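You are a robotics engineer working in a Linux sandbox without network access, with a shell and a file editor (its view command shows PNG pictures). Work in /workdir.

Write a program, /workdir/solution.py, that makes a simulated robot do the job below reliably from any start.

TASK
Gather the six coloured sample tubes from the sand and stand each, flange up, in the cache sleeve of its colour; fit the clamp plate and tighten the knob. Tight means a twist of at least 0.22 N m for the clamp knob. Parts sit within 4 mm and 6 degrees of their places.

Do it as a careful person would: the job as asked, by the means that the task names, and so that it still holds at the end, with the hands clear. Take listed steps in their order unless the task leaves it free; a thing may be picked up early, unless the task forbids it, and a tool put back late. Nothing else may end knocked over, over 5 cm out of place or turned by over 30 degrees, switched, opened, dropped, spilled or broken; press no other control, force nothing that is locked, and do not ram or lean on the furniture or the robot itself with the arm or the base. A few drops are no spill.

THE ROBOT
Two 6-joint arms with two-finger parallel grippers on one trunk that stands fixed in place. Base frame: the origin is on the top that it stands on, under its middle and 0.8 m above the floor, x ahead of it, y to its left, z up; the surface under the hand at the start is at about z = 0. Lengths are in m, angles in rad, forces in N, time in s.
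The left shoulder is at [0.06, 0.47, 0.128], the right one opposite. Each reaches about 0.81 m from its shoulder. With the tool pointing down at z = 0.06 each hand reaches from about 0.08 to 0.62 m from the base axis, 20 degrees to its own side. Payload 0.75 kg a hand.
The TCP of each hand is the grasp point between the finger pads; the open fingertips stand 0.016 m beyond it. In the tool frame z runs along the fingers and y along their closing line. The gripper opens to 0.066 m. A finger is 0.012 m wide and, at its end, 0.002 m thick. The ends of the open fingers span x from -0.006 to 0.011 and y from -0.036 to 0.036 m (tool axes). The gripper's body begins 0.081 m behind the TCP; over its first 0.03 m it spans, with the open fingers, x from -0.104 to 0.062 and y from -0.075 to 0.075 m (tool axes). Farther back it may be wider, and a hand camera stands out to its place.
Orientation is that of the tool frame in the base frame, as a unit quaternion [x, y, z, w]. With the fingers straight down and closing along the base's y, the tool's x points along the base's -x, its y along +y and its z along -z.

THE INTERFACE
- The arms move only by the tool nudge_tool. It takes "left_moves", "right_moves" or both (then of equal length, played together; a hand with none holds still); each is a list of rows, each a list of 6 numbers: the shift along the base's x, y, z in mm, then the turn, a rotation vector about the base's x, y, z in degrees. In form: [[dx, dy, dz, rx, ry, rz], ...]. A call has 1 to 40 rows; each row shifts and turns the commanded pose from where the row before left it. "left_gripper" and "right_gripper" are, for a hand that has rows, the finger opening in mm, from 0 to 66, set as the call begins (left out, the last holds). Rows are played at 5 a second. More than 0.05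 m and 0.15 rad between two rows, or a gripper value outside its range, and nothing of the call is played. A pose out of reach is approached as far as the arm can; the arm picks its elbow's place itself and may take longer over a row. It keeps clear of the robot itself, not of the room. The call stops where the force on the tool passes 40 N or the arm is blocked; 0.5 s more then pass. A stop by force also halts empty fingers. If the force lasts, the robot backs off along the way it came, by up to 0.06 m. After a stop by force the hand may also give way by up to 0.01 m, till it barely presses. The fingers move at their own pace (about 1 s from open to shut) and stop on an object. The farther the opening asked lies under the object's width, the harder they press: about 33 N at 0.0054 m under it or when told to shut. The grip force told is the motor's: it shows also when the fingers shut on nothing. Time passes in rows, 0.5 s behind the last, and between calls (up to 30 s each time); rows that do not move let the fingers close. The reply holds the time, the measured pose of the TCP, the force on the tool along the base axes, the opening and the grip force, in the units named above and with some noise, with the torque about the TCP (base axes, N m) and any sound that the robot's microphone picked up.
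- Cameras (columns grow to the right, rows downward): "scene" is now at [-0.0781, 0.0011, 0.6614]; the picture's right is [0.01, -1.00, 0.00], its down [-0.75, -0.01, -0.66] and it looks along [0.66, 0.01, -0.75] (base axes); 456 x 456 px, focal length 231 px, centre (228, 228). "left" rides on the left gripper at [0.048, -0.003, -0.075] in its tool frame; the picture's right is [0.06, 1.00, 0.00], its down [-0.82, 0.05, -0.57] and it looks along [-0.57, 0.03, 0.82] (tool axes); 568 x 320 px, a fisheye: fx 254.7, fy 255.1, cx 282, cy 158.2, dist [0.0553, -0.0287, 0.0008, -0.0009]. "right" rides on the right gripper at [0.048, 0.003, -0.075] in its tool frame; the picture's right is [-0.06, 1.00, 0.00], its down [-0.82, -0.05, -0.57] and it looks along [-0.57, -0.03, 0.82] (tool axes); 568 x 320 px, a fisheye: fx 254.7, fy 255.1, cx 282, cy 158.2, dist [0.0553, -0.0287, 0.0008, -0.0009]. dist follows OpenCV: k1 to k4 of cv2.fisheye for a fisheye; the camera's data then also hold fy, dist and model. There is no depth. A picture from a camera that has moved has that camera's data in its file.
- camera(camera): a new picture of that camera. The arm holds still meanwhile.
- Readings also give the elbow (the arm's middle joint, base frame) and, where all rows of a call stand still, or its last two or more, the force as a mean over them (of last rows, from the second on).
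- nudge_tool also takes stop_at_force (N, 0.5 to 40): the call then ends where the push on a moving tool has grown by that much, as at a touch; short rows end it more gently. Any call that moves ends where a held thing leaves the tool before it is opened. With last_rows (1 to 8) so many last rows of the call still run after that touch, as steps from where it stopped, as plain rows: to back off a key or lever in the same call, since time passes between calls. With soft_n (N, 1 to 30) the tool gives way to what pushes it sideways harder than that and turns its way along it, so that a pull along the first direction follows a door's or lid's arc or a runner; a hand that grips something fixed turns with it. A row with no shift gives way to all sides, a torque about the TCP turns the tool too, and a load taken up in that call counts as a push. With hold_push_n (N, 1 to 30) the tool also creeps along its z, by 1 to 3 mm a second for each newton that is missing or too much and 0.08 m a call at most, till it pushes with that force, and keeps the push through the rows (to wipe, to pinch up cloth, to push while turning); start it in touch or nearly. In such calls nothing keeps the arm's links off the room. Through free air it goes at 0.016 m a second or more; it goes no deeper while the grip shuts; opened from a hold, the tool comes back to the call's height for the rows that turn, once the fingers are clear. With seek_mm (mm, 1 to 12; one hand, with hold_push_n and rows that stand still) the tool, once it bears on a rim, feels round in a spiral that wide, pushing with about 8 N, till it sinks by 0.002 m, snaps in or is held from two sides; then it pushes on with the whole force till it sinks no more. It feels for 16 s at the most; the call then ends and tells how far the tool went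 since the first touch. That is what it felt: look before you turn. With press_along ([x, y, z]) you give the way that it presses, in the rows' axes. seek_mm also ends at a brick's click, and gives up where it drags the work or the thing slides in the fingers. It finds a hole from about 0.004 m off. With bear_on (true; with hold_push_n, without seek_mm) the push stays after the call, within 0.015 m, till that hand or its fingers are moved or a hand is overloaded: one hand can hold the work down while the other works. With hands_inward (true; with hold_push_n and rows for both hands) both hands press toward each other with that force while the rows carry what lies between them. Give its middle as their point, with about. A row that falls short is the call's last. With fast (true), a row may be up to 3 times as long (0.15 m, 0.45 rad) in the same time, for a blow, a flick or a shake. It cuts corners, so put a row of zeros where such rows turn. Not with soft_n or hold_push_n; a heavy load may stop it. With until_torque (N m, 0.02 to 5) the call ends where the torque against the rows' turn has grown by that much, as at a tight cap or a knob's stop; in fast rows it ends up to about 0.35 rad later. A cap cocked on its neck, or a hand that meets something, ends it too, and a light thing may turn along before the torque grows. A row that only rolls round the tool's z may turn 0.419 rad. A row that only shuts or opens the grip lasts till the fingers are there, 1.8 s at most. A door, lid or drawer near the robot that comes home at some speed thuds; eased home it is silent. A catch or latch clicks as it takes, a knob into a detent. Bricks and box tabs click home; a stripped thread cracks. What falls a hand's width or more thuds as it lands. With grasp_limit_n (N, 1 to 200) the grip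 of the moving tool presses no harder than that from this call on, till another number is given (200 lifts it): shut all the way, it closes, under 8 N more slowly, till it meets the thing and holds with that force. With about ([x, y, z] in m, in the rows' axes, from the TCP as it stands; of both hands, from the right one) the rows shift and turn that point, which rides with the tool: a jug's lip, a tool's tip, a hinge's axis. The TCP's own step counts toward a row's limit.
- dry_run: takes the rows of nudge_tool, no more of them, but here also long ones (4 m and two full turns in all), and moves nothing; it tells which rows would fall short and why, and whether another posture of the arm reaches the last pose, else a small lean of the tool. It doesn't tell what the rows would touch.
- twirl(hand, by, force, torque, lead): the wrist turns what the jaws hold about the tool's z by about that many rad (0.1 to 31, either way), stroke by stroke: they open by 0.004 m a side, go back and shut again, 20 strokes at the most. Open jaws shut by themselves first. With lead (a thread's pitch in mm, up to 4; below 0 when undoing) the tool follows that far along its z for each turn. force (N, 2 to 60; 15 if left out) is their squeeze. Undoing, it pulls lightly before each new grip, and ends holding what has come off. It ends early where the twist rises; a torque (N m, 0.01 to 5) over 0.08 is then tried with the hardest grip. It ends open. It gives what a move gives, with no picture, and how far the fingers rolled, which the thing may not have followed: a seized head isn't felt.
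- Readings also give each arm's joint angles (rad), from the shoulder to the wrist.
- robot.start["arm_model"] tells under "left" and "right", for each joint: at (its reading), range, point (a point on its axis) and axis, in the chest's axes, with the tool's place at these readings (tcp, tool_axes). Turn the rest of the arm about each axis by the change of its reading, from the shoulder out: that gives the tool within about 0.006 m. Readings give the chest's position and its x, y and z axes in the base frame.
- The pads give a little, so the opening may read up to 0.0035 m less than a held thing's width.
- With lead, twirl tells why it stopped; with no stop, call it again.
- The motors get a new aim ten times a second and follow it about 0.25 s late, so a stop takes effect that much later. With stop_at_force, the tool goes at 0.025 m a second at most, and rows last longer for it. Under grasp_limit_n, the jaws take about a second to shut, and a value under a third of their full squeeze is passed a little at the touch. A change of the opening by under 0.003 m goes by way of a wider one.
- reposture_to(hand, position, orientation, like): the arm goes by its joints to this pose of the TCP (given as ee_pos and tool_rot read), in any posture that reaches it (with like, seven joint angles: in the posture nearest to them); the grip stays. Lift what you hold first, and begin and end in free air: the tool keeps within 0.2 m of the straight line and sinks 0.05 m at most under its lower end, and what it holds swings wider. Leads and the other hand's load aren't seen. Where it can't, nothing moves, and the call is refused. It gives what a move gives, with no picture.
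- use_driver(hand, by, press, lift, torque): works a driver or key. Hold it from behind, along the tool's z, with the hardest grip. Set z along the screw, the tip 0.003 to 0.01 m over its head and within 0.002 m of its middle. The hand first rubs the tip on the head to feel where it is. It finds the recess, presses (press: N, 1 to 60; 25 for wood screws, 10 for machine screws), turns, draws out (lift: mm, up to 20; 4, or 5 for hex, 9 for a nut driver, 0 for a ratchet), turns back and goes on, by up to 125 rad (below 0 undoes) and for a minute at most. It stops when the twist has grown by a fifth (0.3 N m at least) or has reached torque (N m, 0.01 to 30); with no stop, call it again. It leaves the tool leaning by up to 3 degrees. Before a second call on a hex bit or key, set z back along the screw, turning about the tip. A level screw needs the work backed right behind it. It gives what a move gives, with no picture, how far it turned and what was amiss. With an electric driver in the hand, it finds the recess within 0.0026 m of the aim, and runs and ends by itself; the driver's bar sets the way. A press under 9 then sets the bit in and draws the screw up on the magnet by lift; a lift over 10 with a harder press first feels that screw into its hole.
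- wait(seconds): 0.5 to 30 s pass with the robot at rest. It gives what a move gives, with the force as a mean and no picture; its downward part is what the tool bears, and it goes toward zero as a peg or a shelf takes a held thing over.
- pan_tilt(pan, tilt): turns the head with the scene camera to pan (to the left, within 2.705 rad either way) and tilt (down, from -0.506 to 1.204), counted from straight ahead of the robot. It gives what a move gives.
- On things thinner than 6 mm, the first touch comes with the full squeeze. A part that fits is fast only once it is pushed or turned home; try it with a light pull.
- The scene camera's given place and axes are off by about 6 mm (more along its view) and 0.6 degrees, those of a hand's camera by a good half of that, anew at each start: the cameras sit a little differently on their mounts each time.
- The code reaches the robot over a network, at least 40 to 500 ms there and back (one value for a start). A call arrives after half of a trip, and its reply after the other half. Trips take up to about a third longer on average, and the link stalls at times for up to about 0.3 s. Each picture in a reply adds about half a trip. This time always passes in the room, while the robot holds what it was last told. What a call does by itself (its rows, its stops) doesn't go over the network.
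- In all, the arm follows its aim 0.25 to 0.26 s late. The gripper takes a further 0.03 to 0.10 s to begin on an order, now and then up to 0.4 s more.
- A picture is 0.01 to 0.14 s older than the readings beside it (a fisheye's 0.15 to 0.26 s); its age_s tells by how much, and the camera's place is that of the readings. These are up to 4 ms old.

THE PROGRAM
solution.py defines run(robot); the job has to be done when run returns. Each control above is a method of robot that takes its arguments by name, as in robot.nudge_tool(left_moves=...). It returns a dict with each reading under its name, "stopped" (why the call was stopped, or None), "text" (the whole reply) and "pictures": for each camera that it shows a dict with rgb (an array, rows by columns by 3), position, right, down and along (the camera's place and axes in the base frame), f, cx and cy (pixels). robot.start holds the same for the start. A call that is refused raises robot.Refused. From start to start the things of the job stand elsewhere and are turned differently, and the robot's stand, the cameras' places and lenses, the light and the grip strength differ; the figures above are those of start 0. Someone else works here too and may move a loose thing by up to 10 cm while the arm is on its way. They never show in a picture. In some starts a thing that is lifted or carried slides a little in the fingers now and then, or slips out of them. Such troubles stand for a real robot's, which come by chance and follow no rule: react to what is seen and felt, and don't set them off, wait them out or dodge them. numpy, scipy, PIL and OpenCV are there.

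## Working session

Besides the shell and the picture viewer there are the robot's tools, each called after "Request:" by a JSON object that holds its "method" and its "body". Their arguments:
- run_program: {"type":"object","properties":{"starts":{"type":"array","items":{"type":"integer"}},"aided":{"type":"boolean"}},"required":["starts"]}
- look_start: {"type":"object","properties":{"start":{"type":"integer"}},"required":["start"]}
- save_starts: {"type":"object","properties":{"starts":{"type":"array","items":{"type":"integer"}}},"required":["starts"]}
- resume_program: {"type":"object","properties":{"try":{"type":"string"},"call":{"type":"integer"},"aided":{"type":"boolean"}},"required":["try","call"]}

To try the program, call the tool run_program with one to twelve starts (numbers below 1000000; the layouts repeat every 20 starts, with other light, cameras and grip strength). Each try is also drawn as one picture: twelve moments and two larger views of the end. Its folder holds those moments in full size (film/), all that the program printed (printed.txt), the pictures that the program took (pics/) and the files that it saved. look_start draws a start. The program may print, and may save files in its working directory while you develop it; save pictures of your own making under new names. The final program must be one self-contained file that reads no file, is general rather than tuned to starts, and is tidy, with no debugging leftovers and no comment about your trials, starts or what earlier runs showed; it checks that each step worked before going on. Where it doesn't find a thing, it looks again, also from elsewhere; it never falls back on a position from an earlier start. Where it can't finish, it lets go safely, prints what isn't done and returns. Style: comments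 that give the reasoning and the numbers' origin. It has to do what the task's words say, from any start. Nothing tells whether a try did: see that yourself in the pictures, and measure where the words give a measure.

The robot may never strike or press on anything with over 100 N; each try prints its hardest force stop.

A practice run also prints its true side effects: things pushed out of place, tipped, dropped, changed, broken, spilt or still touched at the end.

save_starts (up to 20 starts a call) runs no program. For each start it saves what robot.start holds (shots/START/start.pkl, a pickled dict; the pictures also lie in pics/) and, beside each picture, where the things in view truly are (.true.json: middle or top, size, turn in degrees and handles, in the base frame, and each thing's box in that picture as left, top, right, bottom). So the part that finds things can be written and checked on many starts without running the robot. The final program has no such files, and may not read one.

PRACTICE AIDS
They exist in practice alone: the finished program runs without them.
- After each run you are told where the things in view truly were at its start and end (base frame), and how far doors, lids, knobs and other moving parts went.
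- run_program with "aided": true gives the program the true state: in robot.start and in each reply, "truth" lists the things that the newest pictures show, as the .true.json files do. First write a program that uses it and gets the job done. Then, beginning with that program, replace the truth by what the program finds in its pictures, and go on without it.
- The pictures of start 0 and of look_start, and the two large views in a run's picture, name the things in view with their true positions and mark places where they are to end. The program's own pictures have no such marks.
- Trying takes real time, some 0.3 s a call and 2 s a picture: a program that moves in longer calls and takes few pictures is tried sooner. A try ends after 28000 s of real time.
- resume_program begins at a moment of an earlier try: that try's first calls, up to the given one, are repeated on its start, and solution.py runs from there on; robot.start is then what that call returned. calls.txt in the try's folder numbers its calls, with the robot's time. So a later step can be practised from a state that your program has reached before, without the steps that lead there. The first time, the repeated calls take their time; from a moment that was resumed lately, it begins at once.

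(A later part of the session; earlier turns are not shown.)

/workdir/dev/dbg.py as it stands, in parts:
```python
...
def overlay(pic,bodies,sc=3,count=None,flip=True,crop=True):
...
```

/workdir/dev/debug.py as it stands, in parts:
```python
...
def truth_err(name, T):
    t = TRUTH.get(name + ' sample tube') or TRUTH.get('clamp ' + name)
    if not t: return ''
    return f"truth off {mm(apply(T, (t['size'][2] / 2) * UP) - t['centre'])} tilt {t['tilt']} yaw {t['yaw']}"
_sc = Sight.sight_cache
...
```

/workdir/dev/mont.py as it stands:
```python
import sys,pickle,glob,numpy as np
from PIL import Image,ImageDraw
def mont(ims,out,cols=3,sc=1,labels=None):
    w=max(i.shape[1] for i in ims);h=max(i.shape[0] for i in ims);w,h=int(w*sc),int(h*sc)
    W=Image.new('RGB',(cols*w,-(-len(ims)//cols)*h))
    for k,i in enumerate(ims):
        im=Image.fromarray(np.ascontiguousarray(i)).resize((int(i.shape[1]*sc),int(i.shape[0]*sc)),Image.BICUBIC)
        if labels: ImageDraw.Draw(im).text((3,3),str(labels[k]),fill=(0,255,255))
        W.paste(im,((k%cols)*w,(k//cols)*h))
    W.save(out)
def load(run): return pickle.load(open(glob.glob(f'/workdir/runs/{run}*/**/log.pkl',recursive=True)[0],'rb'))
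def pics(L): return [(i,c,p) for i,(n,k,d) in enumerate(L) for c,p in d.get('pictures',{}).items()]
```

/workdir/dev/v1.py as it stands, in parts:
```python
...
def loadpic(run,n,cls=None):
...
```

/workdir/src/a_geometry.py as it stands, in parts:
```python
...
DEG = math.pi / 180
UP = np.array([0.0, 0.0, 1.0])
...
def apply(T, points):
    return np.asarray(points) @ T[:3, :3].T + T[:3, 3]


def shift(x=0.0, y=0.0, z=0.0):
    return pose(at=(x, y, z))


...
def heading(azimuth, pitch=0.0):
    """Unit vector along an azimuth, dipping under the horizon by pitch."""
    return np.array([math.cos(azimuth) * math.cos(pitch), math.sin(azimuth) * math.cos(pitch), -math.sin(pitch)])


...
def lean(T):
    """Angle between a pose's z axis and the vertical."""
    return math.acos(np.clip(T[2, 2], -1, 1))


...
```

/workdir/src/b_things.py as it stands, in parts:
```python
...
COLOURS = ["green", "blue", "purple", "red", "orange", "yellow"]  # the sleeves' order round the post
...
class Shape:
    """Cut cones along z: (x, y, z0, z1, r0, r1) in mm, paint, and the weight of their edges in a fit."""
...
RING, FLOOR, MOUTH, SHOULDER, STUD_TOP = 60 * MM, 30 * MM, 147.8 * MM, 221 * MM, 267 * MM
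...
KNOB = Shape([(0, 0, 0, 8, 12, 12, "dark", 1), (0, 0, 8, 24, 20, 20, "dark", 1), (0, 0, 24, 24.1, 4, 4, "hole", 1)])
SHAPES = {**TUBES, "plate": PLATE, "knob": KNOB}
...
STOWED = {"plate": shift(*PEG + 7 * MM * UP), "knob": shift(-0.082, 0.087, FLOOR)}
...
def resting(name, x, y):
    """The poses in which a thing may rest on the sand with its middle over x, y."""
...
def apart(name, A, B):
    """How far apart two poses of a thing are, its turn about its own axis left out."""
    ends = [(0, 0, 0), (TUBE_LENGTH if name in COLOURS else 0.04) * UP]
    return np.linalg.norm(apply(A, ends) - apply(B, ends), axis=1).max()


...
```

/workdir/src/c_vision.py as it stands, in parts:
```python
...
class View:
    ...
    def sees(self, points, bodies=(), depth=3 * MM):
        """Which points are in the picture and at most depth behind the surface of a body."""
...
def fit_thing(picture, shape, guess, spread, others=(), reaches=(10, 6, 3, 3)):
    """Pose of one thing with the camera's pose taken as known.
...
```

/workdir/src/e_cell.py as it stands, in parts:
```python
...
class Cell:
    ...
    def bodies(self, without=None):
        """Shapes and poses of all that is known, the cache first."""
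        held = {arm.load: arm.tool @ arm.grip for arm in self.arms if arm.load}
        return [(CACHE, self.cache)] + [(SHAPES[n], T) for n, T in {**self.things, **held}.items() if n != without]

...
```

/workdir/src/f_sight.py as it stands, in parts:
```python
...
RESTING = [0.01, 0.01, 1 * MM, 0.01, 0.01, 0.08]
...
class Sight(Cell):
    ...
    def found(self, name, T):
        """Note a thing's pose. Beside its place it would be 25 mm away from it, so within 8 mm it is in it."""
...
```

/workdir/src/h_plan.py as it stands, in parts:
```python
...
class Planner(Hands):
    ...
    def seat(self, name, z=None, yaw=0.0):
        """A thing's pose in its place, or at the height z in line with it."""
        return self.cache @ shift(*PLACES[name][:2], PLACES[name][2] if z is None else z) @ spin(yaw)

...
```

```bash
cd /workdir; for s in 6 4 10; do echo == $s; grep -E "\] find" runs/022_start$s/dbg.txt | sed 's/  */ /g; s/truth off/t/; s/tilt.*yaw [-0-9.]*//' | cut -c1-150; done
```

```text
== 6
[34 131s cpu41] find 34 plate 0.81 at [456. 183. 54.] lean 0 t [-3.3 0.8 -0.2]  2 [(0.81, 136), (0.81, 135)]
[36 138s cpu45] find 36 yellow 0.66 at [ 462. -328. 15.] lean 87 t [-1.5 2.2 -1. ]  5 [(0.67, 176), (0.66, 177), (0.29, 81), (0.26, 71)]
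[38 149s cpu51] find 38 red 0.76 at [260. -37. 14.] lean 87 t [-1.6 1.9 -1.6]  2 [(0.77, 189), (0.76, 188)]
[40 157s cpu55] find 40 green 0.8 at [278. 184. 15.] lean 87 t [-2.5 0.2 -1.3]  2 [(0.81, 210), (0.8, 210)]
[42 164s cpu60] find 42 blue 0.72 at [ 417. -214. 15.] lean 87 t [-2.4 1.2 -1.1]  2 [(0.74, 192), (0.72, 192)]
[44 174s cpu66] find 44 purple 0.76 at [453. 322. 16.] lean 87 t [-3. 2.2 -0.4]  5 [(0.77, 203), (0.76, 203), (0.32, 86), (0.3, 79)]
[46 184s cpu77] find 46 orange 0.25 at [402. 209. 16.] lean 87 t [ 32.9 287.9 -0.3]  16 [(0.37, 25), (0.27, 25), (0.26, 31), (0.26, 27)]
[48 199s cpu83] find 48 orange 0.75 at [367. -77. 16.] lean 87 t [-1.6 1.7 -0.4]  5 [(0.75, 187), (0.75, 186), (0.34, 84), (0.29, 72)]
[51 212s cpu90] find 51 knob 0.63 at [374. 103. 42.] lean 0 t [-3.5 1.3 -0.3]  16 [(0.64, 71), (0.63, 71), (0.63, 70), (0.53, 48)]
[53 246s cpu119] find 53 green 0.74 at [277. 184. 15.] lean 87 t [-2.7 -0.5 -0.8]  2 [(0.74, 176), (0.73, 177)]
[55 249s cpu120] find 55 green 0.69 at [277. 184. 16.] lean 87 t [-2.9 0.2 -0.4]  2 [(0.69, 178), (0.68, 176)]
[75 314s cpu133] find 75 purple 0.68 at [453. 323. 16.] lean 87 t [-3.2 3. -0.1]  2 [(0.68, 147), (0.68, 145)]
[79 321s cpu134] find 79 purple 0.65 at [452. 323. 16.] lean 87 t [-3.5 3.4 0.2]  2 [(0.65, 161), (0.65, 160)]
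[100 386s cpu147] find 100 red 0.73 at [260. -37. 16.] lean 87 t [-1.8 2. -0.5]  2 [(0.74, 176), (0.73, 176)]
[103 391s cpu148] find 103 red 0.68 at [260. -37. 16.] lean 87 t [-1.8 2.3 0.3]  2 [(0.7, 178), (0.68, 177)]
[126 458s cpu160] find 126 orange 0.67 at [367. -78. 17.] lean 87 t [-2. 1.4 0.6]  2 [(0.67, 154), (0.67, 154)]
[128 462s cpu161] find 128 orange 0.62 at [367. -77. 16.] lean 86 t [-1.8 2. 0.5]  2 [(0.63, 161), (0.62, 159)]
[145 515s cpu169] find 145 yellow 0.61 at [ 462. -328. 16.] lean 86 t [-1.7 2.5 -0.2]  2 [(0.61, 134), (0.61, 131)]
[148 520s cpu177] find 148 yellow 0.58 at [ 462. -327. 16.] lean 86 t [-2.3 3.3 -0.4]  18 [(0.59, 151), (0.59, 151), (0.58, 144), (0.57, 143)]
[173 601s cpu196] find 173 yellow 0.49 at [489. -39. 128.] lean 0 t [-1.1 -2.1 -0.5]  9 [(0.51, 45), (0.49, 47), (0.49, 47), (0.47, 51)]
[175 613s cpu205] find 175 yellow 0.45 at [487. -36. 127.] lean 0 t [-3.4 0.7 -0.6]  17 [(0.49, 29), (0.45, 32), (0.45, 32), (0.4, 22)]
[177 627s cpu213] find 177 yellow 0 at [487. -36. 127.] lean 0 t [-3.4 0.7 -0.6]  17 [(0.59, 24), (0.46, 18), (0.46, 12), (0.45, 16)]
[182 651s cpu223] find 182 yellow 0.6 at [488. -37. 126.] lean 0 t [-1.6 0.3 -1.5]  17 [(0.62, 69), (0.6, 71), (0.6, 71), (0.54, 27)]
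[184 666s cpu232] find 184 blue 0.51 at [ 416. -213. 16.] lean 86 t [-2.9 2. -0.5]  16 [(0.52, 115), (0.51, 113), (0.24, 45), (0.24, 40)]
[187 677s cpu238] find 187 blue 0.5 at [ 416. -213. 16.] lean 86 t [-2.8 1.8 -0.4]  14 [(0.5, 126), (0.5, 126), (0.23, 34), (0.19, 51)]
[199 717s cpu244] find 199 blue 0.71 at [259. -34. 18.] lean 86 t [-2.2 -0.4 1.7]  2 [(0.71, 156), (0.71, 156)]
[202 728s cpu246] find 202 blue 0.71 at [259. -33. 18.] lean 86 t [-2. 0.8 1.5]  2 [(0.72, 176), (0.71, 176)]
[204 732s cpu247] find 204 blue 0.66 at [259. -33. 17.] lean 86 t [-2. 1.2 1.2]  2 [(0.66, 172), (0.66, 171)]
[232 811s cpu260] find 232 plate 0.83 at [456. 184. 53.] lean 0 t [-3.3 2. -0.6]  2 [(0.83, 128), (0.83, 127)]
[235 816s cpu260] find 235 plate 0.82 at [456. 184. 54.] lean 0 t [-3.1 1.9 0. ]  2 [(0.82, 140), (0.82, 139)]
[261 886s cpu277] find 261 knob 0.66 at [375. 104. 41.] lean 0 t [-2.4 2. -1. ]  16 [(0.67, 85), (0.66, 86), (0.66, 86), (0.45, 61)]
[264 893s cpu279] find 264 knob 0.64 at [375. 104. 41.] lean 0 t [-2.3 1.7 -1. ]  16 [(0.64, 103), (0.64, 103), (0.64, 103), (0.41, 58)]
== 4
[34 115s cpu40] find 34 plate 0.84 at [404. 133. 54.] lean 0 t [-5. 1.3 0.5]  2 [(0.84, 145), (0.83, 147)]
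[36 121s cpu44] find 36 yellow 0.72 at [ 407. -379. 16.] lean 87 t [-6.6 0.6 -0.2]  5 [(0.72, 202), (0.72, 200), (0.3, 81), (0.27, 71)]
[38 131s cpu48] find 38 red 0.77 at [207. -89. 15.] lean 86 t [-5.2 0.1 -1.4]  2 [(0.78, 208), (0.77, 212)]
[40 140s cpu53] find 40 green 0.79 at [226. 133. 16.] lean 86 t [-4.3 -1.4 -0.4]  2 [(0.8, 206), (0.79, 203)]
[42 151s cpu60] find 42 blue 0.72 at [ 362. -266. 16.] lean 87 t [-6.9 -1.2 -0.4]  7 [(0.73, 190), (0.73, 188), (0.72, 197), (0.72, 197)]
[44 161s cpu66] find 44 purple 0.74 at [400. 272. 16.] lean 87 t [-5.6 2. -0.5]  7 [(0.76, 206), (0.74, 197), (0.74, 197), (0.39, 97)]
[46 172s cpu72] find 46 orange 0.75 at [ 314. -128. 15.] lean 87 t [-5.4 1. -0.8]  2 [(0.76, 193), (0.75, 195)]
[49 184s cpu79] find 49 knob 0.63 at [321. 53. 42.] lean 0 t [-6.1 1.1 0.2]  16 [(0.63, 74), (0.63, 73), (0.63, 72), (0.58, 55)]
[51 217s cpu114] find 51 red 0.72 at [207. -88. 15.] lean 86 t [-5.2 0.5 -0.9]  2 [(0.72, 171), (0.72, 169)]
[53 220s cpu114] find 53 red 0.69 at [208. -88. 16.] lean 86 t [-4.4 1. -0.2]  2 [(0.69, 178), (0.69, 177)]
[74 293s cpu131] find 74 orange 0.62 at [ 313. -128. 16.] lean 86 t [-6.2 1.3 -0.1]  2 [(0.63, 139), (0.62, 135)]
[77 298s cpu131] find 77 orange 0.63 at [ 312. -128. 17.] lean 86 t [-6.9 0.9 0.9]  2 [(0.63, 160), (0.63, 159)]
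[95 347s cpu141] find 95 green 0.73 at [225. 134. 16.] lean 87 t [-4.7 0.4 -0.1]  2 [(0.73, 174), (0.72, 172)]
[97 350s cpu142] find 97 green 0.65 at [225. 134. 16.] lean 87 t [-4.7 0.1 0.1]  2 [(0.65, 168), (0.65, 168)]
[119 407s cpu152] find 119 yellow 0.61 at [ 406. -379. 17.] lean 86 t [-8.4 0.6 0.9]  2 [(0.62, 129), (0.61, 125)]
[121 410s cpu159] find 121 yellow 0.57 at [ 406. -379. 17.] lean 86 t [-8.4 0.8 1.2]  14 [(0.57, 138), (0.57, 137), (0.56, 138), (0.56, 137)]
[137 471s cpu173] find 137 purple 0.6 at [402. 272. 16.] lean 87 t [-4.3 1.8 0.4]  2 [(0.62, 135), (0.6, 131)]
[140 476s cpu180] find 140 purple 0.51 at [402. 272. 17.] lean 87 t [-4.3 2.2 1. ]  16 [(0.51, 134), (0.51, 128), (0.5, 126), (0.5, 126)]
[159 543s cpu201] find 159 blue 0.5 at [ 361. -265. 16.] lean 86 t [-8.1 -0.3 0.5]  16 [(0.51, 104), (0.5, 103), (0.22, 39), (0.22, 37)]
[162 555s cpu208] find 162 blue 0.51 at [ 361. -265. 17.] lean 86 t [-8.2 0. 0.7]  14 [(0.51, 128), (0.51, 125), (0.22, 62), (0.2, 56)]
[173 591s cpu214] find 173 blue 0.7 at [204. -90. 17.] lean 87 t [-5.3 -1.9 0.6]  2 [(0.71, 155), (0.7, 153)]
[176 604s cpu218] find 176 blue 0.67 at [204. -88. 16.] lean 86 t [-4.8 -0.1 0.5]  2 [(0.67, 157), (0.67, 157)]
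[179 609s cpu226] find 179 blue 0.58 at [205. -87. 16.] lean 86 t [-4.1 0.6 0.1]  18 [(0.59, 152), (0.59, 152), (0.59, 152), (0.58, 151)]
[203 692s cpu241] find 203 plate 0.82 at [405. 133. 56.] lean 0 t [-3.7 1. 1.5]  2 [(0.82, 141), (0.82, 141)]
[205 695s cpu242] find 205 plate 0.8 at [405. 133. 56.] lean 0 t [-4.1 1. 1.5]  2 [(0.8, 148), (0.8, 148)]
[224 744s cpu257] find 224 knob 0.71 at [322. 51. 42.] lean 0 t [-5.4 -1.1 0.2]  16 [(0.71, 91), (0.71, 91), (0.7, 92), (0.47, 54)]
[227 750s cpu260] find 227 knob 0.71 at [323. 51. 43.] lean 0 t [-4.3 -1. 1.1]  16 [(0.71, 112), (0.71, 112), (0.71, 111), (0.47, 70)]
== 10
[34 124s cpu41] find 34 plate 0.8 at [457. 135. 54.] lean 0 t [-1.9 3.3 0.4]  2 [(0.8, 130), (0.79, 130)]
[36 131s cpu45] find 36 yellow 0.73 at [ 463. -377. 16.] lean 87 t [-1.4 2.7 -0.2]  5 [(0.73, 195), (0.73, 191), (0.32, 85), (0.26, 72)]
[38 142s cpu49] find 38 red 0.81 at [261. -88. 15.] lean 86 t [-0.9 1.3 -1. ]  2 [(0.81, 211), (0.81, 204)]
[40 151s cpu54] find 40 green 0.79 at [277. 133. 16.] lean 86 t [-3.1 -1. -0.2]  2 [(0.79, 213), (0.79, 211)]
[42 159s cpu60] find 42 blue 0.78 at [ 417. -263. 16.] lean 87 t [-1.7 2.4 -0.1]  7 [(0.78, 209), (0.78, 201), (0.47, 94), (0.41, 104)]
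[44 168s cpu66] find 44 purple 0.72 at [453. 272. 16.] lean 87 t [-3.1 2.2 -0.1]  7 [(0.72, 179), (0.72, 178), (0.35, 86), (0.34, 79)]
[46 179s cpu78] find 46 orange 0.22 at [410. 166. 16.] lean 87 t [ 41.1 295.3 -0.2]  16 [(0.27, 51), (0.27, 51), (0.26, 48), (0.25, 39)]
[48 195s cpu89] find 48 orange 0.25 at [367. 140. 46.] lean 108 t [ -1.9 268.6 30.1]  16 [(0.34, 65), (0.3, 56), (0.29, 59), (0.27, 47)]
[50 208s cpu97] find 50 orange 0.25 at [290. 497. 16.] lean 87 t [-78.9 626.3 0.1]  18 [(0.37, 15), (0.37, 15), (0.36, 23), (0.32, 18)]
[52 221s cpu103] find 52 orange 0.74 at [ 368. -127. 16.] lean 87 t [-0.9 2.2 -0.1]  8 [(0.74, 100), (0.74, 100), (0.36, 46), (0.35, 13)]
[54 232s cpu108] find 54 orange 0.77 at [ 368. -127. 16.] lean 87 t [-1.5 2.1 -0.4]  2 [(0.77, 204), (0.77, 204)]
[56 245s cpu123] find 56 knob 0.56 at [374. 52. 42.] lean 0 t [-2.9 0.4 -0.2]  76 [(0.57, 15), (0.57, 15), (0.56, 66), (0.56, 66)]
[58 279s cpu152] find 58 red 0.73 at [262. -87. 16.] lean 86 t [-0.4 2.1 -0.2]  2 [(0.73, 172), (0.73, 171)]
[60 282s cpu152] find 60 red 0.7 at [262. -87. 17.] lean 86 t [-0.4 1.6 0.6]  2 [(0.7, 180), (0.7, 180)]
[80 347s cpu166] find 80 yellow 0.65 at [ 463. -376. 17.] lean 86 t [-1. 3.5 1.4]  2 [(0.66, 139), (0.65, 139)]
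[84 353s cpu166] find 84 yellow 0.66 at [ 462. -376. 18.] lean 85 t [-1.6 3.5 1.5]  2 [(0.67, 168), (0.66, 165)]
[102 405s cpu176] find 102 orange 0.7 at [ 369. -127. 16.] lean 87 t [-0.1 2.1 0.1]  2 [(0.7, 164), (0.7, 163)]
[105 410s cpu177] find 105 orange 0.69 at [ 369. -128. 17.] lean 86 t [-0.2 1.4 0.8]  2 [(0.69, 176), (0.67, 176)]
[124 469s cpu189] find 124 green 0.72 at [278. 136. 16.] lean 87 t [-1.8 2. 0. ]  2 [(0.72, 177), (0.72, 177)]
[126 472s cpu189] find 126 green 0.67 at [278. 136. 16.] lean 87 t [-2.1 1.9 -0. ]  2 [(0.67, 173), (0.67, 171)]
[149 545s cpu202] find 149 purple 0.72 at [455. 274. 16.] lean 86 t [-1.1 4.5 0.5]  2 [(0.72, 157), (0.71, 155)]
[151 548s cpu203] find 151 purple 0.63 at [455. 274. 17.] lean 87 t [-0.8 4.3 0.8]  2 [(0.64, 166), (0.63, 159)]
[172 605s cpu215] find 172 blue 0.61 at [ 417. -262. 17.] lean 86 t [-2.3 2.7 1.3]  2 [(0.61, 132), (0.6, 131)]
[174 608s cpu222] find 174 blue 0.53 at [ 416. -263. 17.] lean 86 t [-2.5 1.9 1.4]  15 [(0.53, 132), (0.53, 131), (0.2, 47), (0.19, 44)]
[185 643s cpu227] find 185 blue 0.74 at [260. -88. 16.] lean 87 t [-1.2 -1.6 0.5]  2 [(0.75, 162), (0.74, 152)]
[188 660s cpu233] find 188 blue 0.65 at [260. -86. 18.] lean 87 t [-1.2 -0.5 1.6]  2 [(0.65, 157), (0.65, 157)]
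[192 667s cpu240] find 192 blue 0.6 at [260. -85. 17.] lean 87 t [-0.7 0.9 1.4]  16 [(0.6, 156), (0.6, 155), (0.6, 155), (0.59, 155)]
[220 755s cpu256] find 220 plate 0.83 at [458. 134. 55.] lean 1 t [-1.2 2.3 0.8]  2 [(0.83, 132), (0.82, 130)]
[223 760s cpu256] find 223 plate 0.82 at [457. 134. 55.] lean 0 t [-1.6 2.1 0.7]  2 [(0.82, 130), (0.82, 128)]
[243 812s cpu277] find 243 knob 0.49 at [366. 54. 50.] lean 90 t [-11.4 1.8 7.7]  62 [(0.52, 73), (0.52, 14), (0.5, 11), (0.49, 70)]
[251 848s cpu287] find 251 knob 0.6 at [376. 45. 42.] lean 180 t [-1.2 -7. -0.1]  16 [(0.61, 43), (0.6, 42), (0.46, 38), (0.42, 38)]
[253 870s cpu314] find 253 knob 0.55 at [378. 53. 43.] lean 180 t [0.6 0.6 0.8]  77 [(0.64, 64), (0.64, 64), (0.58, 49), (0.57, 55)]
[256 886s cpu326] find 256 knob 0.56 at [376. 53. 42.] lean 0 t [-0.7 1.3 0.3]  77 [(0.63, 70), (0.63, 70), (0.56, 71), (0.56, 71)]
[263 921s cpu343] find 263 knob 0.57 at [374. 55. 42.] lean 0 t [-3.5 2.8 -0.1]  88 [(0.58, 47), (0.58, 27), (0.57, 47), (0.57, 47)]
[265 938s cpu348] find 265 knob 0.62 at [377. 54. 42.] lean 0 t [ 0.3 2.3 -0.1]  16 [(0.63, 89), (0.62, 87), (0.62, 87), (0.42, 57)]
[268 945s cpu351] find 268 knob 0.63 at [377. 54. 42.] lean 0 t [-0.1 2.4 -0. ]  16 [(0.63, 105), (0.63, 105), (0.63, 105), (0.43, 65)]
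```

```bash
cd /workdir; cat dev/v1.py dev/dbg.py dev/m2.py dev/fake.py dev/v12.py; ls runs/022_start10/pics | head -5
```

```text
exec(open('fake.py').read())
def loadpic(run,n,cls=None):
    d=pickle.load(open(f'/workdir/runs/{run}/pic_{n}.pkl','rb'));k=int(run.split('start')[1])
    j=(cls or Job)(FR(k if k<20 else 0));s=d['state']
    j.cache,j.things,j.head=s['cache'],dict(s['things']),s['head'];j.__dict__.update(s['extra'])
    for a,x in zip(j.arms,s['arms']): a.__dict__.update(x)
    j.link.reply=d['reply']
    if d['arm']:
        arm=[a for a in j.arms if a.hand==d['arm']][0];o=j.other(arm)
        p=Picture(d['data'],d['camera'],gripper(arm.tool,arm.width)[:2]+gripper(o.tool,o.width))
    else: arm=None;p=Picture(d['data'],d['camera'],[x for a in j.arms for x in gripper(a.tool,a.width)])
    return j,arm,p,d
import sys,pickle,glob,json,time
sys.path.insert(0,'/workdir/dev')
from mont import *
for _f in sorted(glob.glob('/workdir/src/[a-y]_*.py')): exec(compile(open(_f).read(),_f,'exec'))
np.set_printoptions(precision=4,suppress=True,linewidth=200)
def overlay(pic,bodies,sc=3,count=None,flip=True,crop=True):
    im=cv2.resize((pic.rgb*255).astype(np.uint8),None,fx=sc,fy=sc,interpolation=cv2.INTER_CUBIC);U=[]
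    for i in range(count or len(bodies)):
        E=Edges(pic,bodies,i,3);w=E.match(np.zeros(len(E.uv)),.8)[1]/E.weight;U.append(E.uv)
        for u,ww in zip(E.uv,w): cv2.circle(im,tuple(np.round((u+.5)*sc-.5).astype(int).tolist()),1,(0,255,255) if ww>.5 else (255,0,255),-1)
    U=np.vstack(U)
    if crop and len(U):
        a=np.maximum((U.min(0)-20)*sc,0).astype(int);b=((U.max(0)+20)*sc).astype(int);im=im[a[1]:b[1],a[0]:b[0]]
    return im[::-1,::-1] if flip and pic.lens.bend is not None else im
def truth_tube(t):
    a=math.radians(t['yaw']-90);b=math.radians(t['tilt'])
    return np.array(t['centre']),a
from mont import *
import re
fs=sorted(glob.glob(f'/workdir/runs/{sys.argv[1]}*/pic_*.pkl'),key=lambda f:int(re.findall(r'pic_(\d+)',f)[0]))
num=lambda f:int(re.findall(r'pic_(\d+)',f)[0])
if len(sys.argv)>3: fs=[f for f in fs if num(f) in set(map(int,sys.argv[3].split(',')))] if ',' in sys.argv[3] else [f for f in fs if int(sys.argv[3].split('-')[0])<=num(f)<=int(sys.argv[3].split('-')[1])]
D=[pickle.load(open(f,'rb')) for f in fs]
sc=float(sys.argv[2]) if len(sys.argv)>2 else 1
mont([d['data']['rgb'][::-1,::-1] if d['arm'] else d['data']['rgb'][100:420] for d in D],'/workdir/v/a.png',cols=max(1,int(3.01/sc)),sc=sc,labels=[(num(f),d['arm']) for f,d in zip(fs,D)])
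exec(open('/workdir/dev/dbg.py').read())
class FR:
    Refused=ValueError
    def __init__(s,k): s.start=pickle.load(open(f'/workdir/shots/{k}/start.pkl','rb'))
def world(k,cls):
    j=cls(FR(k));tr={t['name']:t for t in json.load(open(f'/workdir/shots/{k}/pics/000_scene.true.json'))['things']}
    p=tr['clamp plate']['centre'];j.cache=shift(p[0],p[1]-.1675)
    for n in STOWED: j.things[n]=j.cache@STOWED[n]
    for c in COLOURS:
        m,yaw=truth_tube(tr[c+' sample tube']);j.things[c]=lying(m[0],m[1],yaw)
    j.beds=[j.things[c] for c in COLOURS]
    return j
exec(open('v1.py').read())
import re
def terr(name,T,truth):
    t=truth.get(name+' sample tube') or truth.get('clamp '+name)
    return (apply(T,t['size'][2]/2*UP)-t['centre'])*1000 if t else np.full(3,np.nan)
for run in sys.argv[1:]:
    L=open(f'/workdir/runs/{run}/dbg.txt').read().split('\n')
    for l in L:
        m=re.match(r'\[(\d+) .*confirm (\w+) True',l)
        if not m: continue
        n,name=int(m[1]),m[2]
        j,arm,p,d=loadpic(run,n)
        if name not in j.things: continue
        t0=time.time();before=j.things[name];s,T=j.find(p,name,before)
        free=abs(T[2,3]-before[2,3])>.0025 or abs(lean(T)-lean(before))>.02
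        print(run,n,name,round(s,2),'err',terr(name,T,d['truth']).round(1),'before',terr(name,before,d['truth']).round(1),'lean',round(lean(T)/DEG,1),'FREE' if free else '',round(time.time()-t0,1),flush=True)
000_left.json
000_left.png
000_right.json
000_right.png
000_scene.json
```

```bash
cd /workdir/dev; cat > v13.py <<'E'
exec(open('v1.py').read())
# knob pictures with the overlay of the true pose
ims=[];lab=[]
for run,ns in (('022_start10',(56,243,251,253,256,263,265)),('022_start6',(51,261)),('022_start4',(49,224))):
    for n in ns:
        j,arm,p,d=loadpic(run,n)
        T=j.cache@STOWED['knob'];f=fit_thing(p,KNOB,T,RESTING,j.bodies('knob'),(8,5,3,3))
        im=overlay(p,f.bodies,4,1);ims.append(cv2.resize(np.clip((im/255.)**.6*255,0,255).astype(np.uint8),(400,400)));lab.append((run[-2:],n,round(f.share[0],2)))
mont(ims,'/workdir/v/a.png',cols=4,sc=1,labels=lab)
E
python v13.py
```

```text
(no output)
```

View /workdir/v/a.png

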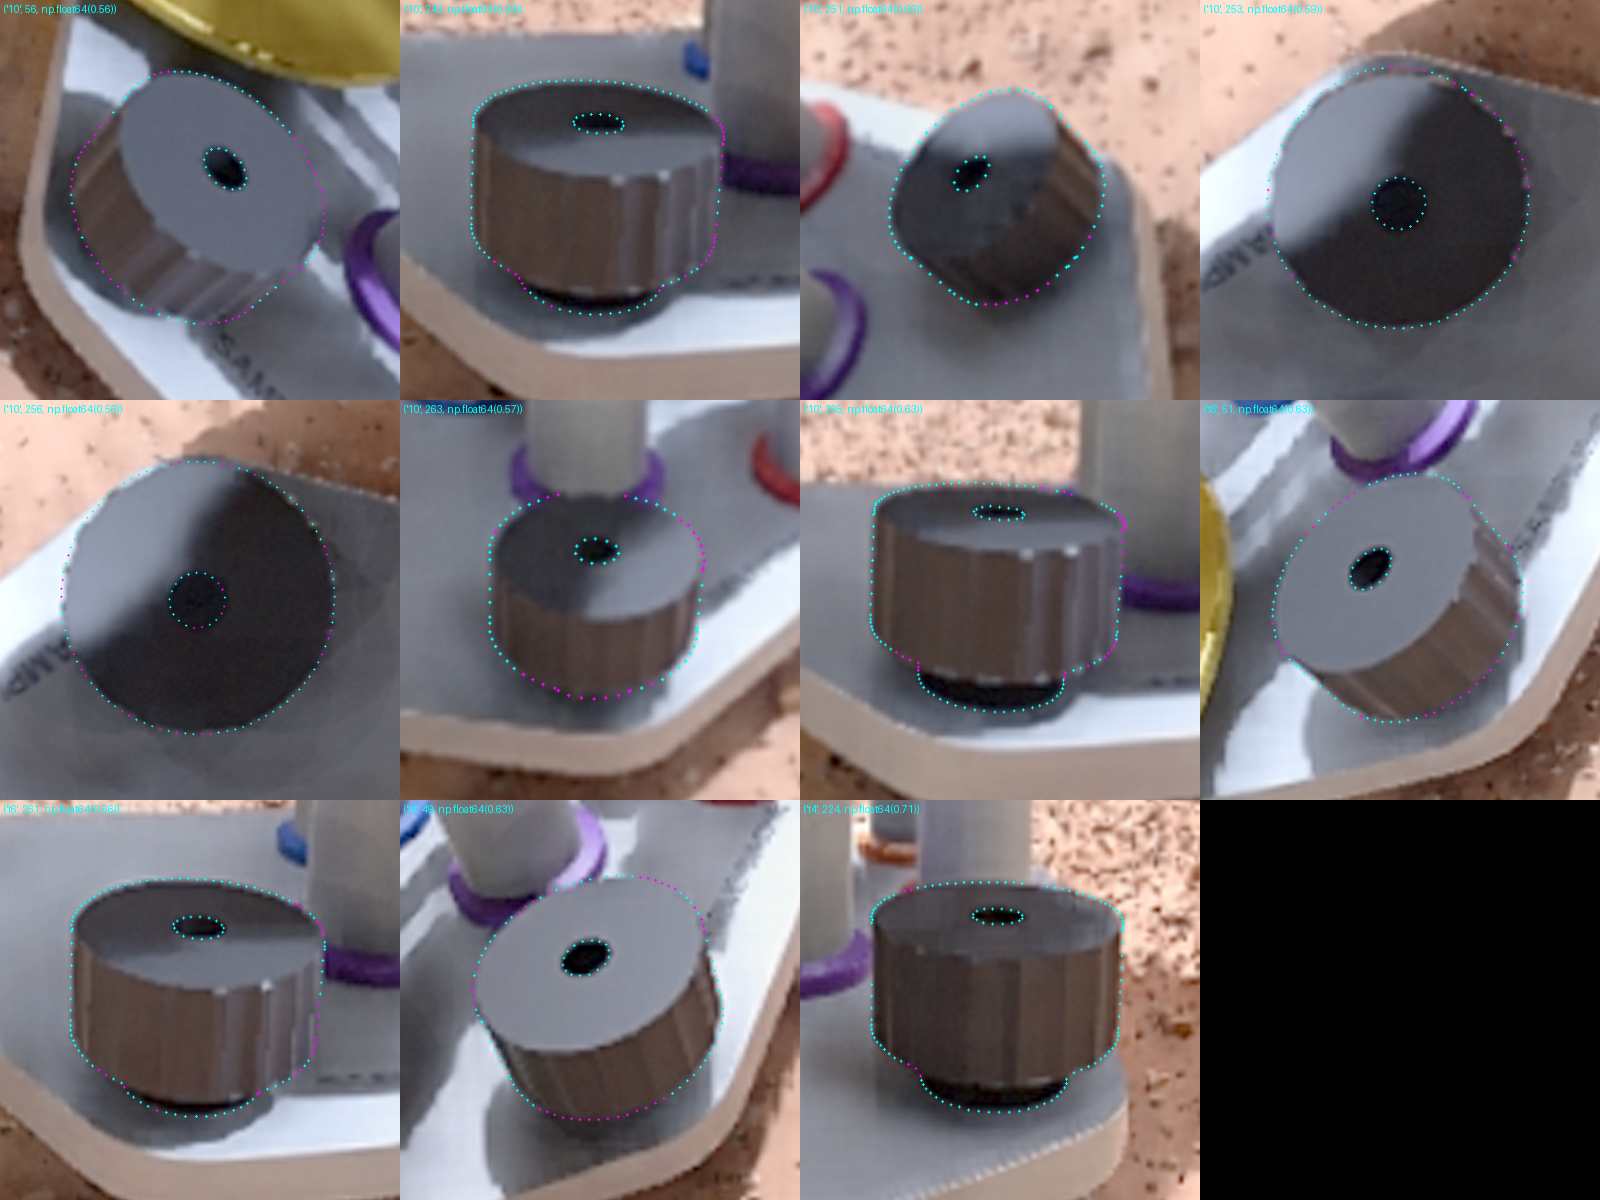

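```bash
cd /workdir/dev; cat > v14.py <<'E'
exec(open('v1.py').read())
for run,ns in (('022_start10',(56,243,251,253,256,263,265)),('022_start6',(51,261)),('022_start4',(49,224))):
    for n in ns:
        j,arm,p,d=loadpic(run,n)
        T0=j.things.get('knob',j.cache@STOWED['knob']);o=j.bodies('knob')
        T=fit_thing(p,KNOB,j.cache@STOWED['knob'],RESTING,o,(8,5,3,3)).bodies[0][1]
        r=[fit_thing(p,KNOB,g,RESTING,o,(8,5,3,3)) for g in [T0]+[shift(z=FLOOR)@w for w in resting('knob',*T[:2,3])]]
        print(run,n,'hint',((T0-T)[:3,3]*1000).round(1),round(lean(T0)/DEG),'hint/up/inv',[(round(f.share[0],2).item(),int(f.found[0])) for f in r[:3]],'side',max((round(f.share[0],2).item(),int(f.found[0])) for f in r[3:]))
E
python v14.py
```

```text
022_start10 56 hint [1.1 1.3 0.6] 0 hint/up/inv [(0.56, 65), (0.56, 65), (0.36, 34)] side (0.4, 48)
022_start10 243 hint [-2.1 -2.2  0.1] 0 hint/up/inv [(0.47, 64), (0.59, 77), (0.37, 43)] side (0.49, 70)
022_start10 251 hint [-1.4 -0.2  0.1] 0 hint/up/inv [(0.66, 55), (0.66, 55), (0.6, 41)] side (0.5, 41)
022_start10 253 hint [-0.4 -8.2 23.8] 180 hint/up/inv [(0.55, 52), (0.59, 69), (0.55, 52)] side (0.33, 44)
022_start10 256 hint [ 1.2 -0.7 24.8] 180 hint/up/inv [(0.54, 54), (0.57, 71), (0.54, 54)] side (0.3, 44)
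022_start10 263 hint [ 1.9 -1.1  0.4] 0 hint/up/inv [(0.57, 46), (0.57, 46), (0.51, 35)] side (0.45, 40)
022_start10 265 hint [-3.5  0.4 -0.1] 0 hint/up/inv [(0.62, 86), (0.62, 86), (0.42, 51)] side (0.41, 56)
022_start6 51 hint [ 0.9 -0.3  0.5] 0 hint/up/inv [(0.63, 70), (0.63, 70), (0.53, 47)] side (0.44, 50)
022_start6 261 hint [-0.8 -0.7  0.5] 0 hint/up/inv [(0.66, 86), (0.66, 86), (0.4, 47)] side (0.45, 62)
022_start4 49 hint [ 0.9 -0.6  0.4] 0 hint/up/inv [(0.63, 72), (0.63, 73), (0.57, 53)] side (0.45, 62)
022_start4 224 hint [-0.6  1.9 -0.1] 0 hint/up/inv [(0.7, 91), (0.71, 90), (0.4, 46)] side (0.47, 54)
```

```bash
cd /workdir/dev; cat > v15.py <<'E'
exec(open('v1.py').read())
K0=KNOB
K1=Shape([(0,0,0,8,12,12,"dark",1),(0,0,8,24,20,20,"dark",1),(0,0,24,24.1,4,4,"hole",3),(0,0,-.1,0,4,4,"hole",3)])
K2=Shape([(0,0,0,8,12,12,"dark",1),(0,0,8,24,20,20,"dark",1),(0,0,24,24.1,20,20,"hole",1),(0,0,7.9,8,20,20,"hole",1),(0,0,24.1,24.2,4,4,"dark",3),(0,0,-.1,0,4,4,"hole",3)])
rng=np.random.default_rng(0)
for run,ns in (('022_start10',(56,243,251,253,256,263,265)),('022_start6',(51,261)),('022_start4',(49,224))):
    for n in ns:
        j,arm,p,d=loadpic(run,n);o=j.bodies('knob')
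        T=fit_thing(p,KNOB,j.cache@STOWED['knob'],RESTING,o,(8,5,3,3)).bodies[0][1]
        far=np.linalg.norm(T[:3,3]-p.camera[:3,3]);print(run,n,round(far,2),end=' ')
        for K in (K0,K1,K2):
            r=[fit_thing(p,K,g,RESTING,o,(8,5,3,3)) for g in [shift(z=FLOOR)@w for w in resting('knob',*T[:2,3])]]
            print('| %.2f %.2f %.2f'%(r[0].share[0],r[1].share[0],max(f.share[0] for f in r[2:])),end=' ')
            ok=[]
            for re in ((8,5,3,3),(14,8,4,3)):
                ok.append(sum(apart('knob',fit_thing(p,K,shift(*.005*heading(a))@T,RESTING,o,re).bodies[0][1],r[0].bodies[0][1])<.001 for a in np.arange(8)*45*DEG))
            print(*ok,end=' ')
        print()
E
python v15.py
```

```text
022_start10 56 0.17 | 0.56 0.36 0.40 6 8 | 0.63 0.45 0.43 8 8 | 0.64 0.41 0.40 8 8 
022_start10 243 0.16 | 0.59 0.37 0.49 3 3 | 0.64 0.44 0.49 4 8 | 0.63 0.41 0.43 8 8 
022_start10 251 0.25 | 0.66 0.60 0.50 8 8 | 0.70 0.50 0.48 8 8 | 0.63 0.43 0.46 8 8 
022_start10 253 0.16 | 0.59 0.55 0.33 8 8 | 0.63 0.48 0.35 8 8 | 0.63 0.52 0.33 8 8 
022_start10 256 0.14 | 0.57 0.54 0.30 5 8 | 0.58 0.43 0.30 3 8 | 0.61 0.52 0.32 5 8 
022_start10 263 0.24 | 0.57 0.51 0.45 8 8 | 0.63 0.49 0.46 8 8 | 0.63 0.42 0.45 8 8 
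022_start10 265 0.16 | 0.62 0.42 0.41 5 8 | 0.66 0.49 0.46 5 8 | 0.63 0.44 0.43 8 8 
022_start6 51 0.18 | 0.63 0.53 0.44 8 8 | 0.68 0.49 0.50 8 8 | 0.72 0.45 0.42 8 8 
022_start6 261 0.16 | 0.66 0.40 0.45 5 8 | 0.70 0.45 0.44 6 8 | 0.67 0.43 0.44 8 8 
022_start4 49 0.17 | 0.63 0.57 0.45 8 8 | 0.68 0.51 0.48 8 8 | 0.75 0.44 0.44 8 8 
022_start4 224 0.16 | 0.71 0.40 0.47 8 8 | 0.74 0.51 0.50 7 8 | 0.67 0.42 0.42 8 8 
```

```bash
cd /workdir/dev; cat > v16.py <<'E'
exec(open('v1.py').read())
import re
R={True:[],False:[]}
for run in sys.argv[1:]:
    for f in sorted(glob.glob(f'/workdir/runs/{run}/pic_*.pkl'),key=lambda f:int(re.findall(r'pic_(\d+)',f)[0])):
        n=int(re.findall(r'pic_(\d+)',f)[0])
        if n<30: continue
        j,arm,p,d=loadpic(run,n)
        if not arm or 'plate' in j.done: continue
        for c in COLOURS:
            if c in [a.load for a in j.arms]: continue
            T=j.seat(c);o=j.bodies(c)
            present=c in j.done or (c in j.things and lean(j.things[c])<.3) or c in j.lost
            vis=p.sees(apply(T,np.outer(np.linspace(.125,.195,8),UP)),o).mean()
            if vis<.3: continue
            f=fit_thing(p,SHAPES[c],T,RESTING,o,(8,5,3,3))
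            R[present].append((f.share[0],f.found[0],apart(c,f.bodies[0][1],T)*1000,vis))
for k,v in R.items():
    v=np.array(v);print(k,len(v))
    for lo,hi in ((0,10),(10,20),(20,30),(30,50),(50,999)):
        w=v[(v[:,1]>=lo)&(v[:,1]<hi)]
        if len(w): print('  found',lo,hi,len(w),'share pct',np.percentile(w[:,0],[0,5,25,50,95,100]).round(2),'apart',np.percentile(w[:,2],[5,50,95]).round(1))
E
time python v16.py 022_start6 022_start4 022_start10
```

```text
True 149
  found 10 20 6 share pct [0.37 0.4  0.49 0.5  0.54 0.55] apart [1.1 2.  3.1]
  found 20 30 18 share pct [0.42 0.47 0.54 0.58 0.68 0.68] apart [0.8 3.5 5.5]
  found 30 50 50 share pct [0.41 0.44 0.49 0.55 0.65 0.7 ] apart [1.3 2.5 4.6]
  found 50 999 75 share pct [0.42 0.48 0.61 0.64 0.7  0.77] apart [1.1 3.1 5.6]
False 110
  found 0 10 48 share pct [0.05 0.07 0.08 0.1  0.22 0.28] apart [1.1 2.9 5.8]
  found 10 20 53 share pct [0.09 0.1  0.12 0.14 0.2  0.23] apart [1.6 3.2 6.5]
  found 20 30 8 share pct [0.14 0.14 0.15 0.16 0.28 0.32] apart [ 1.8  3.6 11.6]
  found 30 50 1 share pct [0.26 0.26 0.26 0.26 0.26 0.26] apart [12.1 12.1 12.1]
real	0m58.130s
user	0m57.198s
sys	0m0.612s
```

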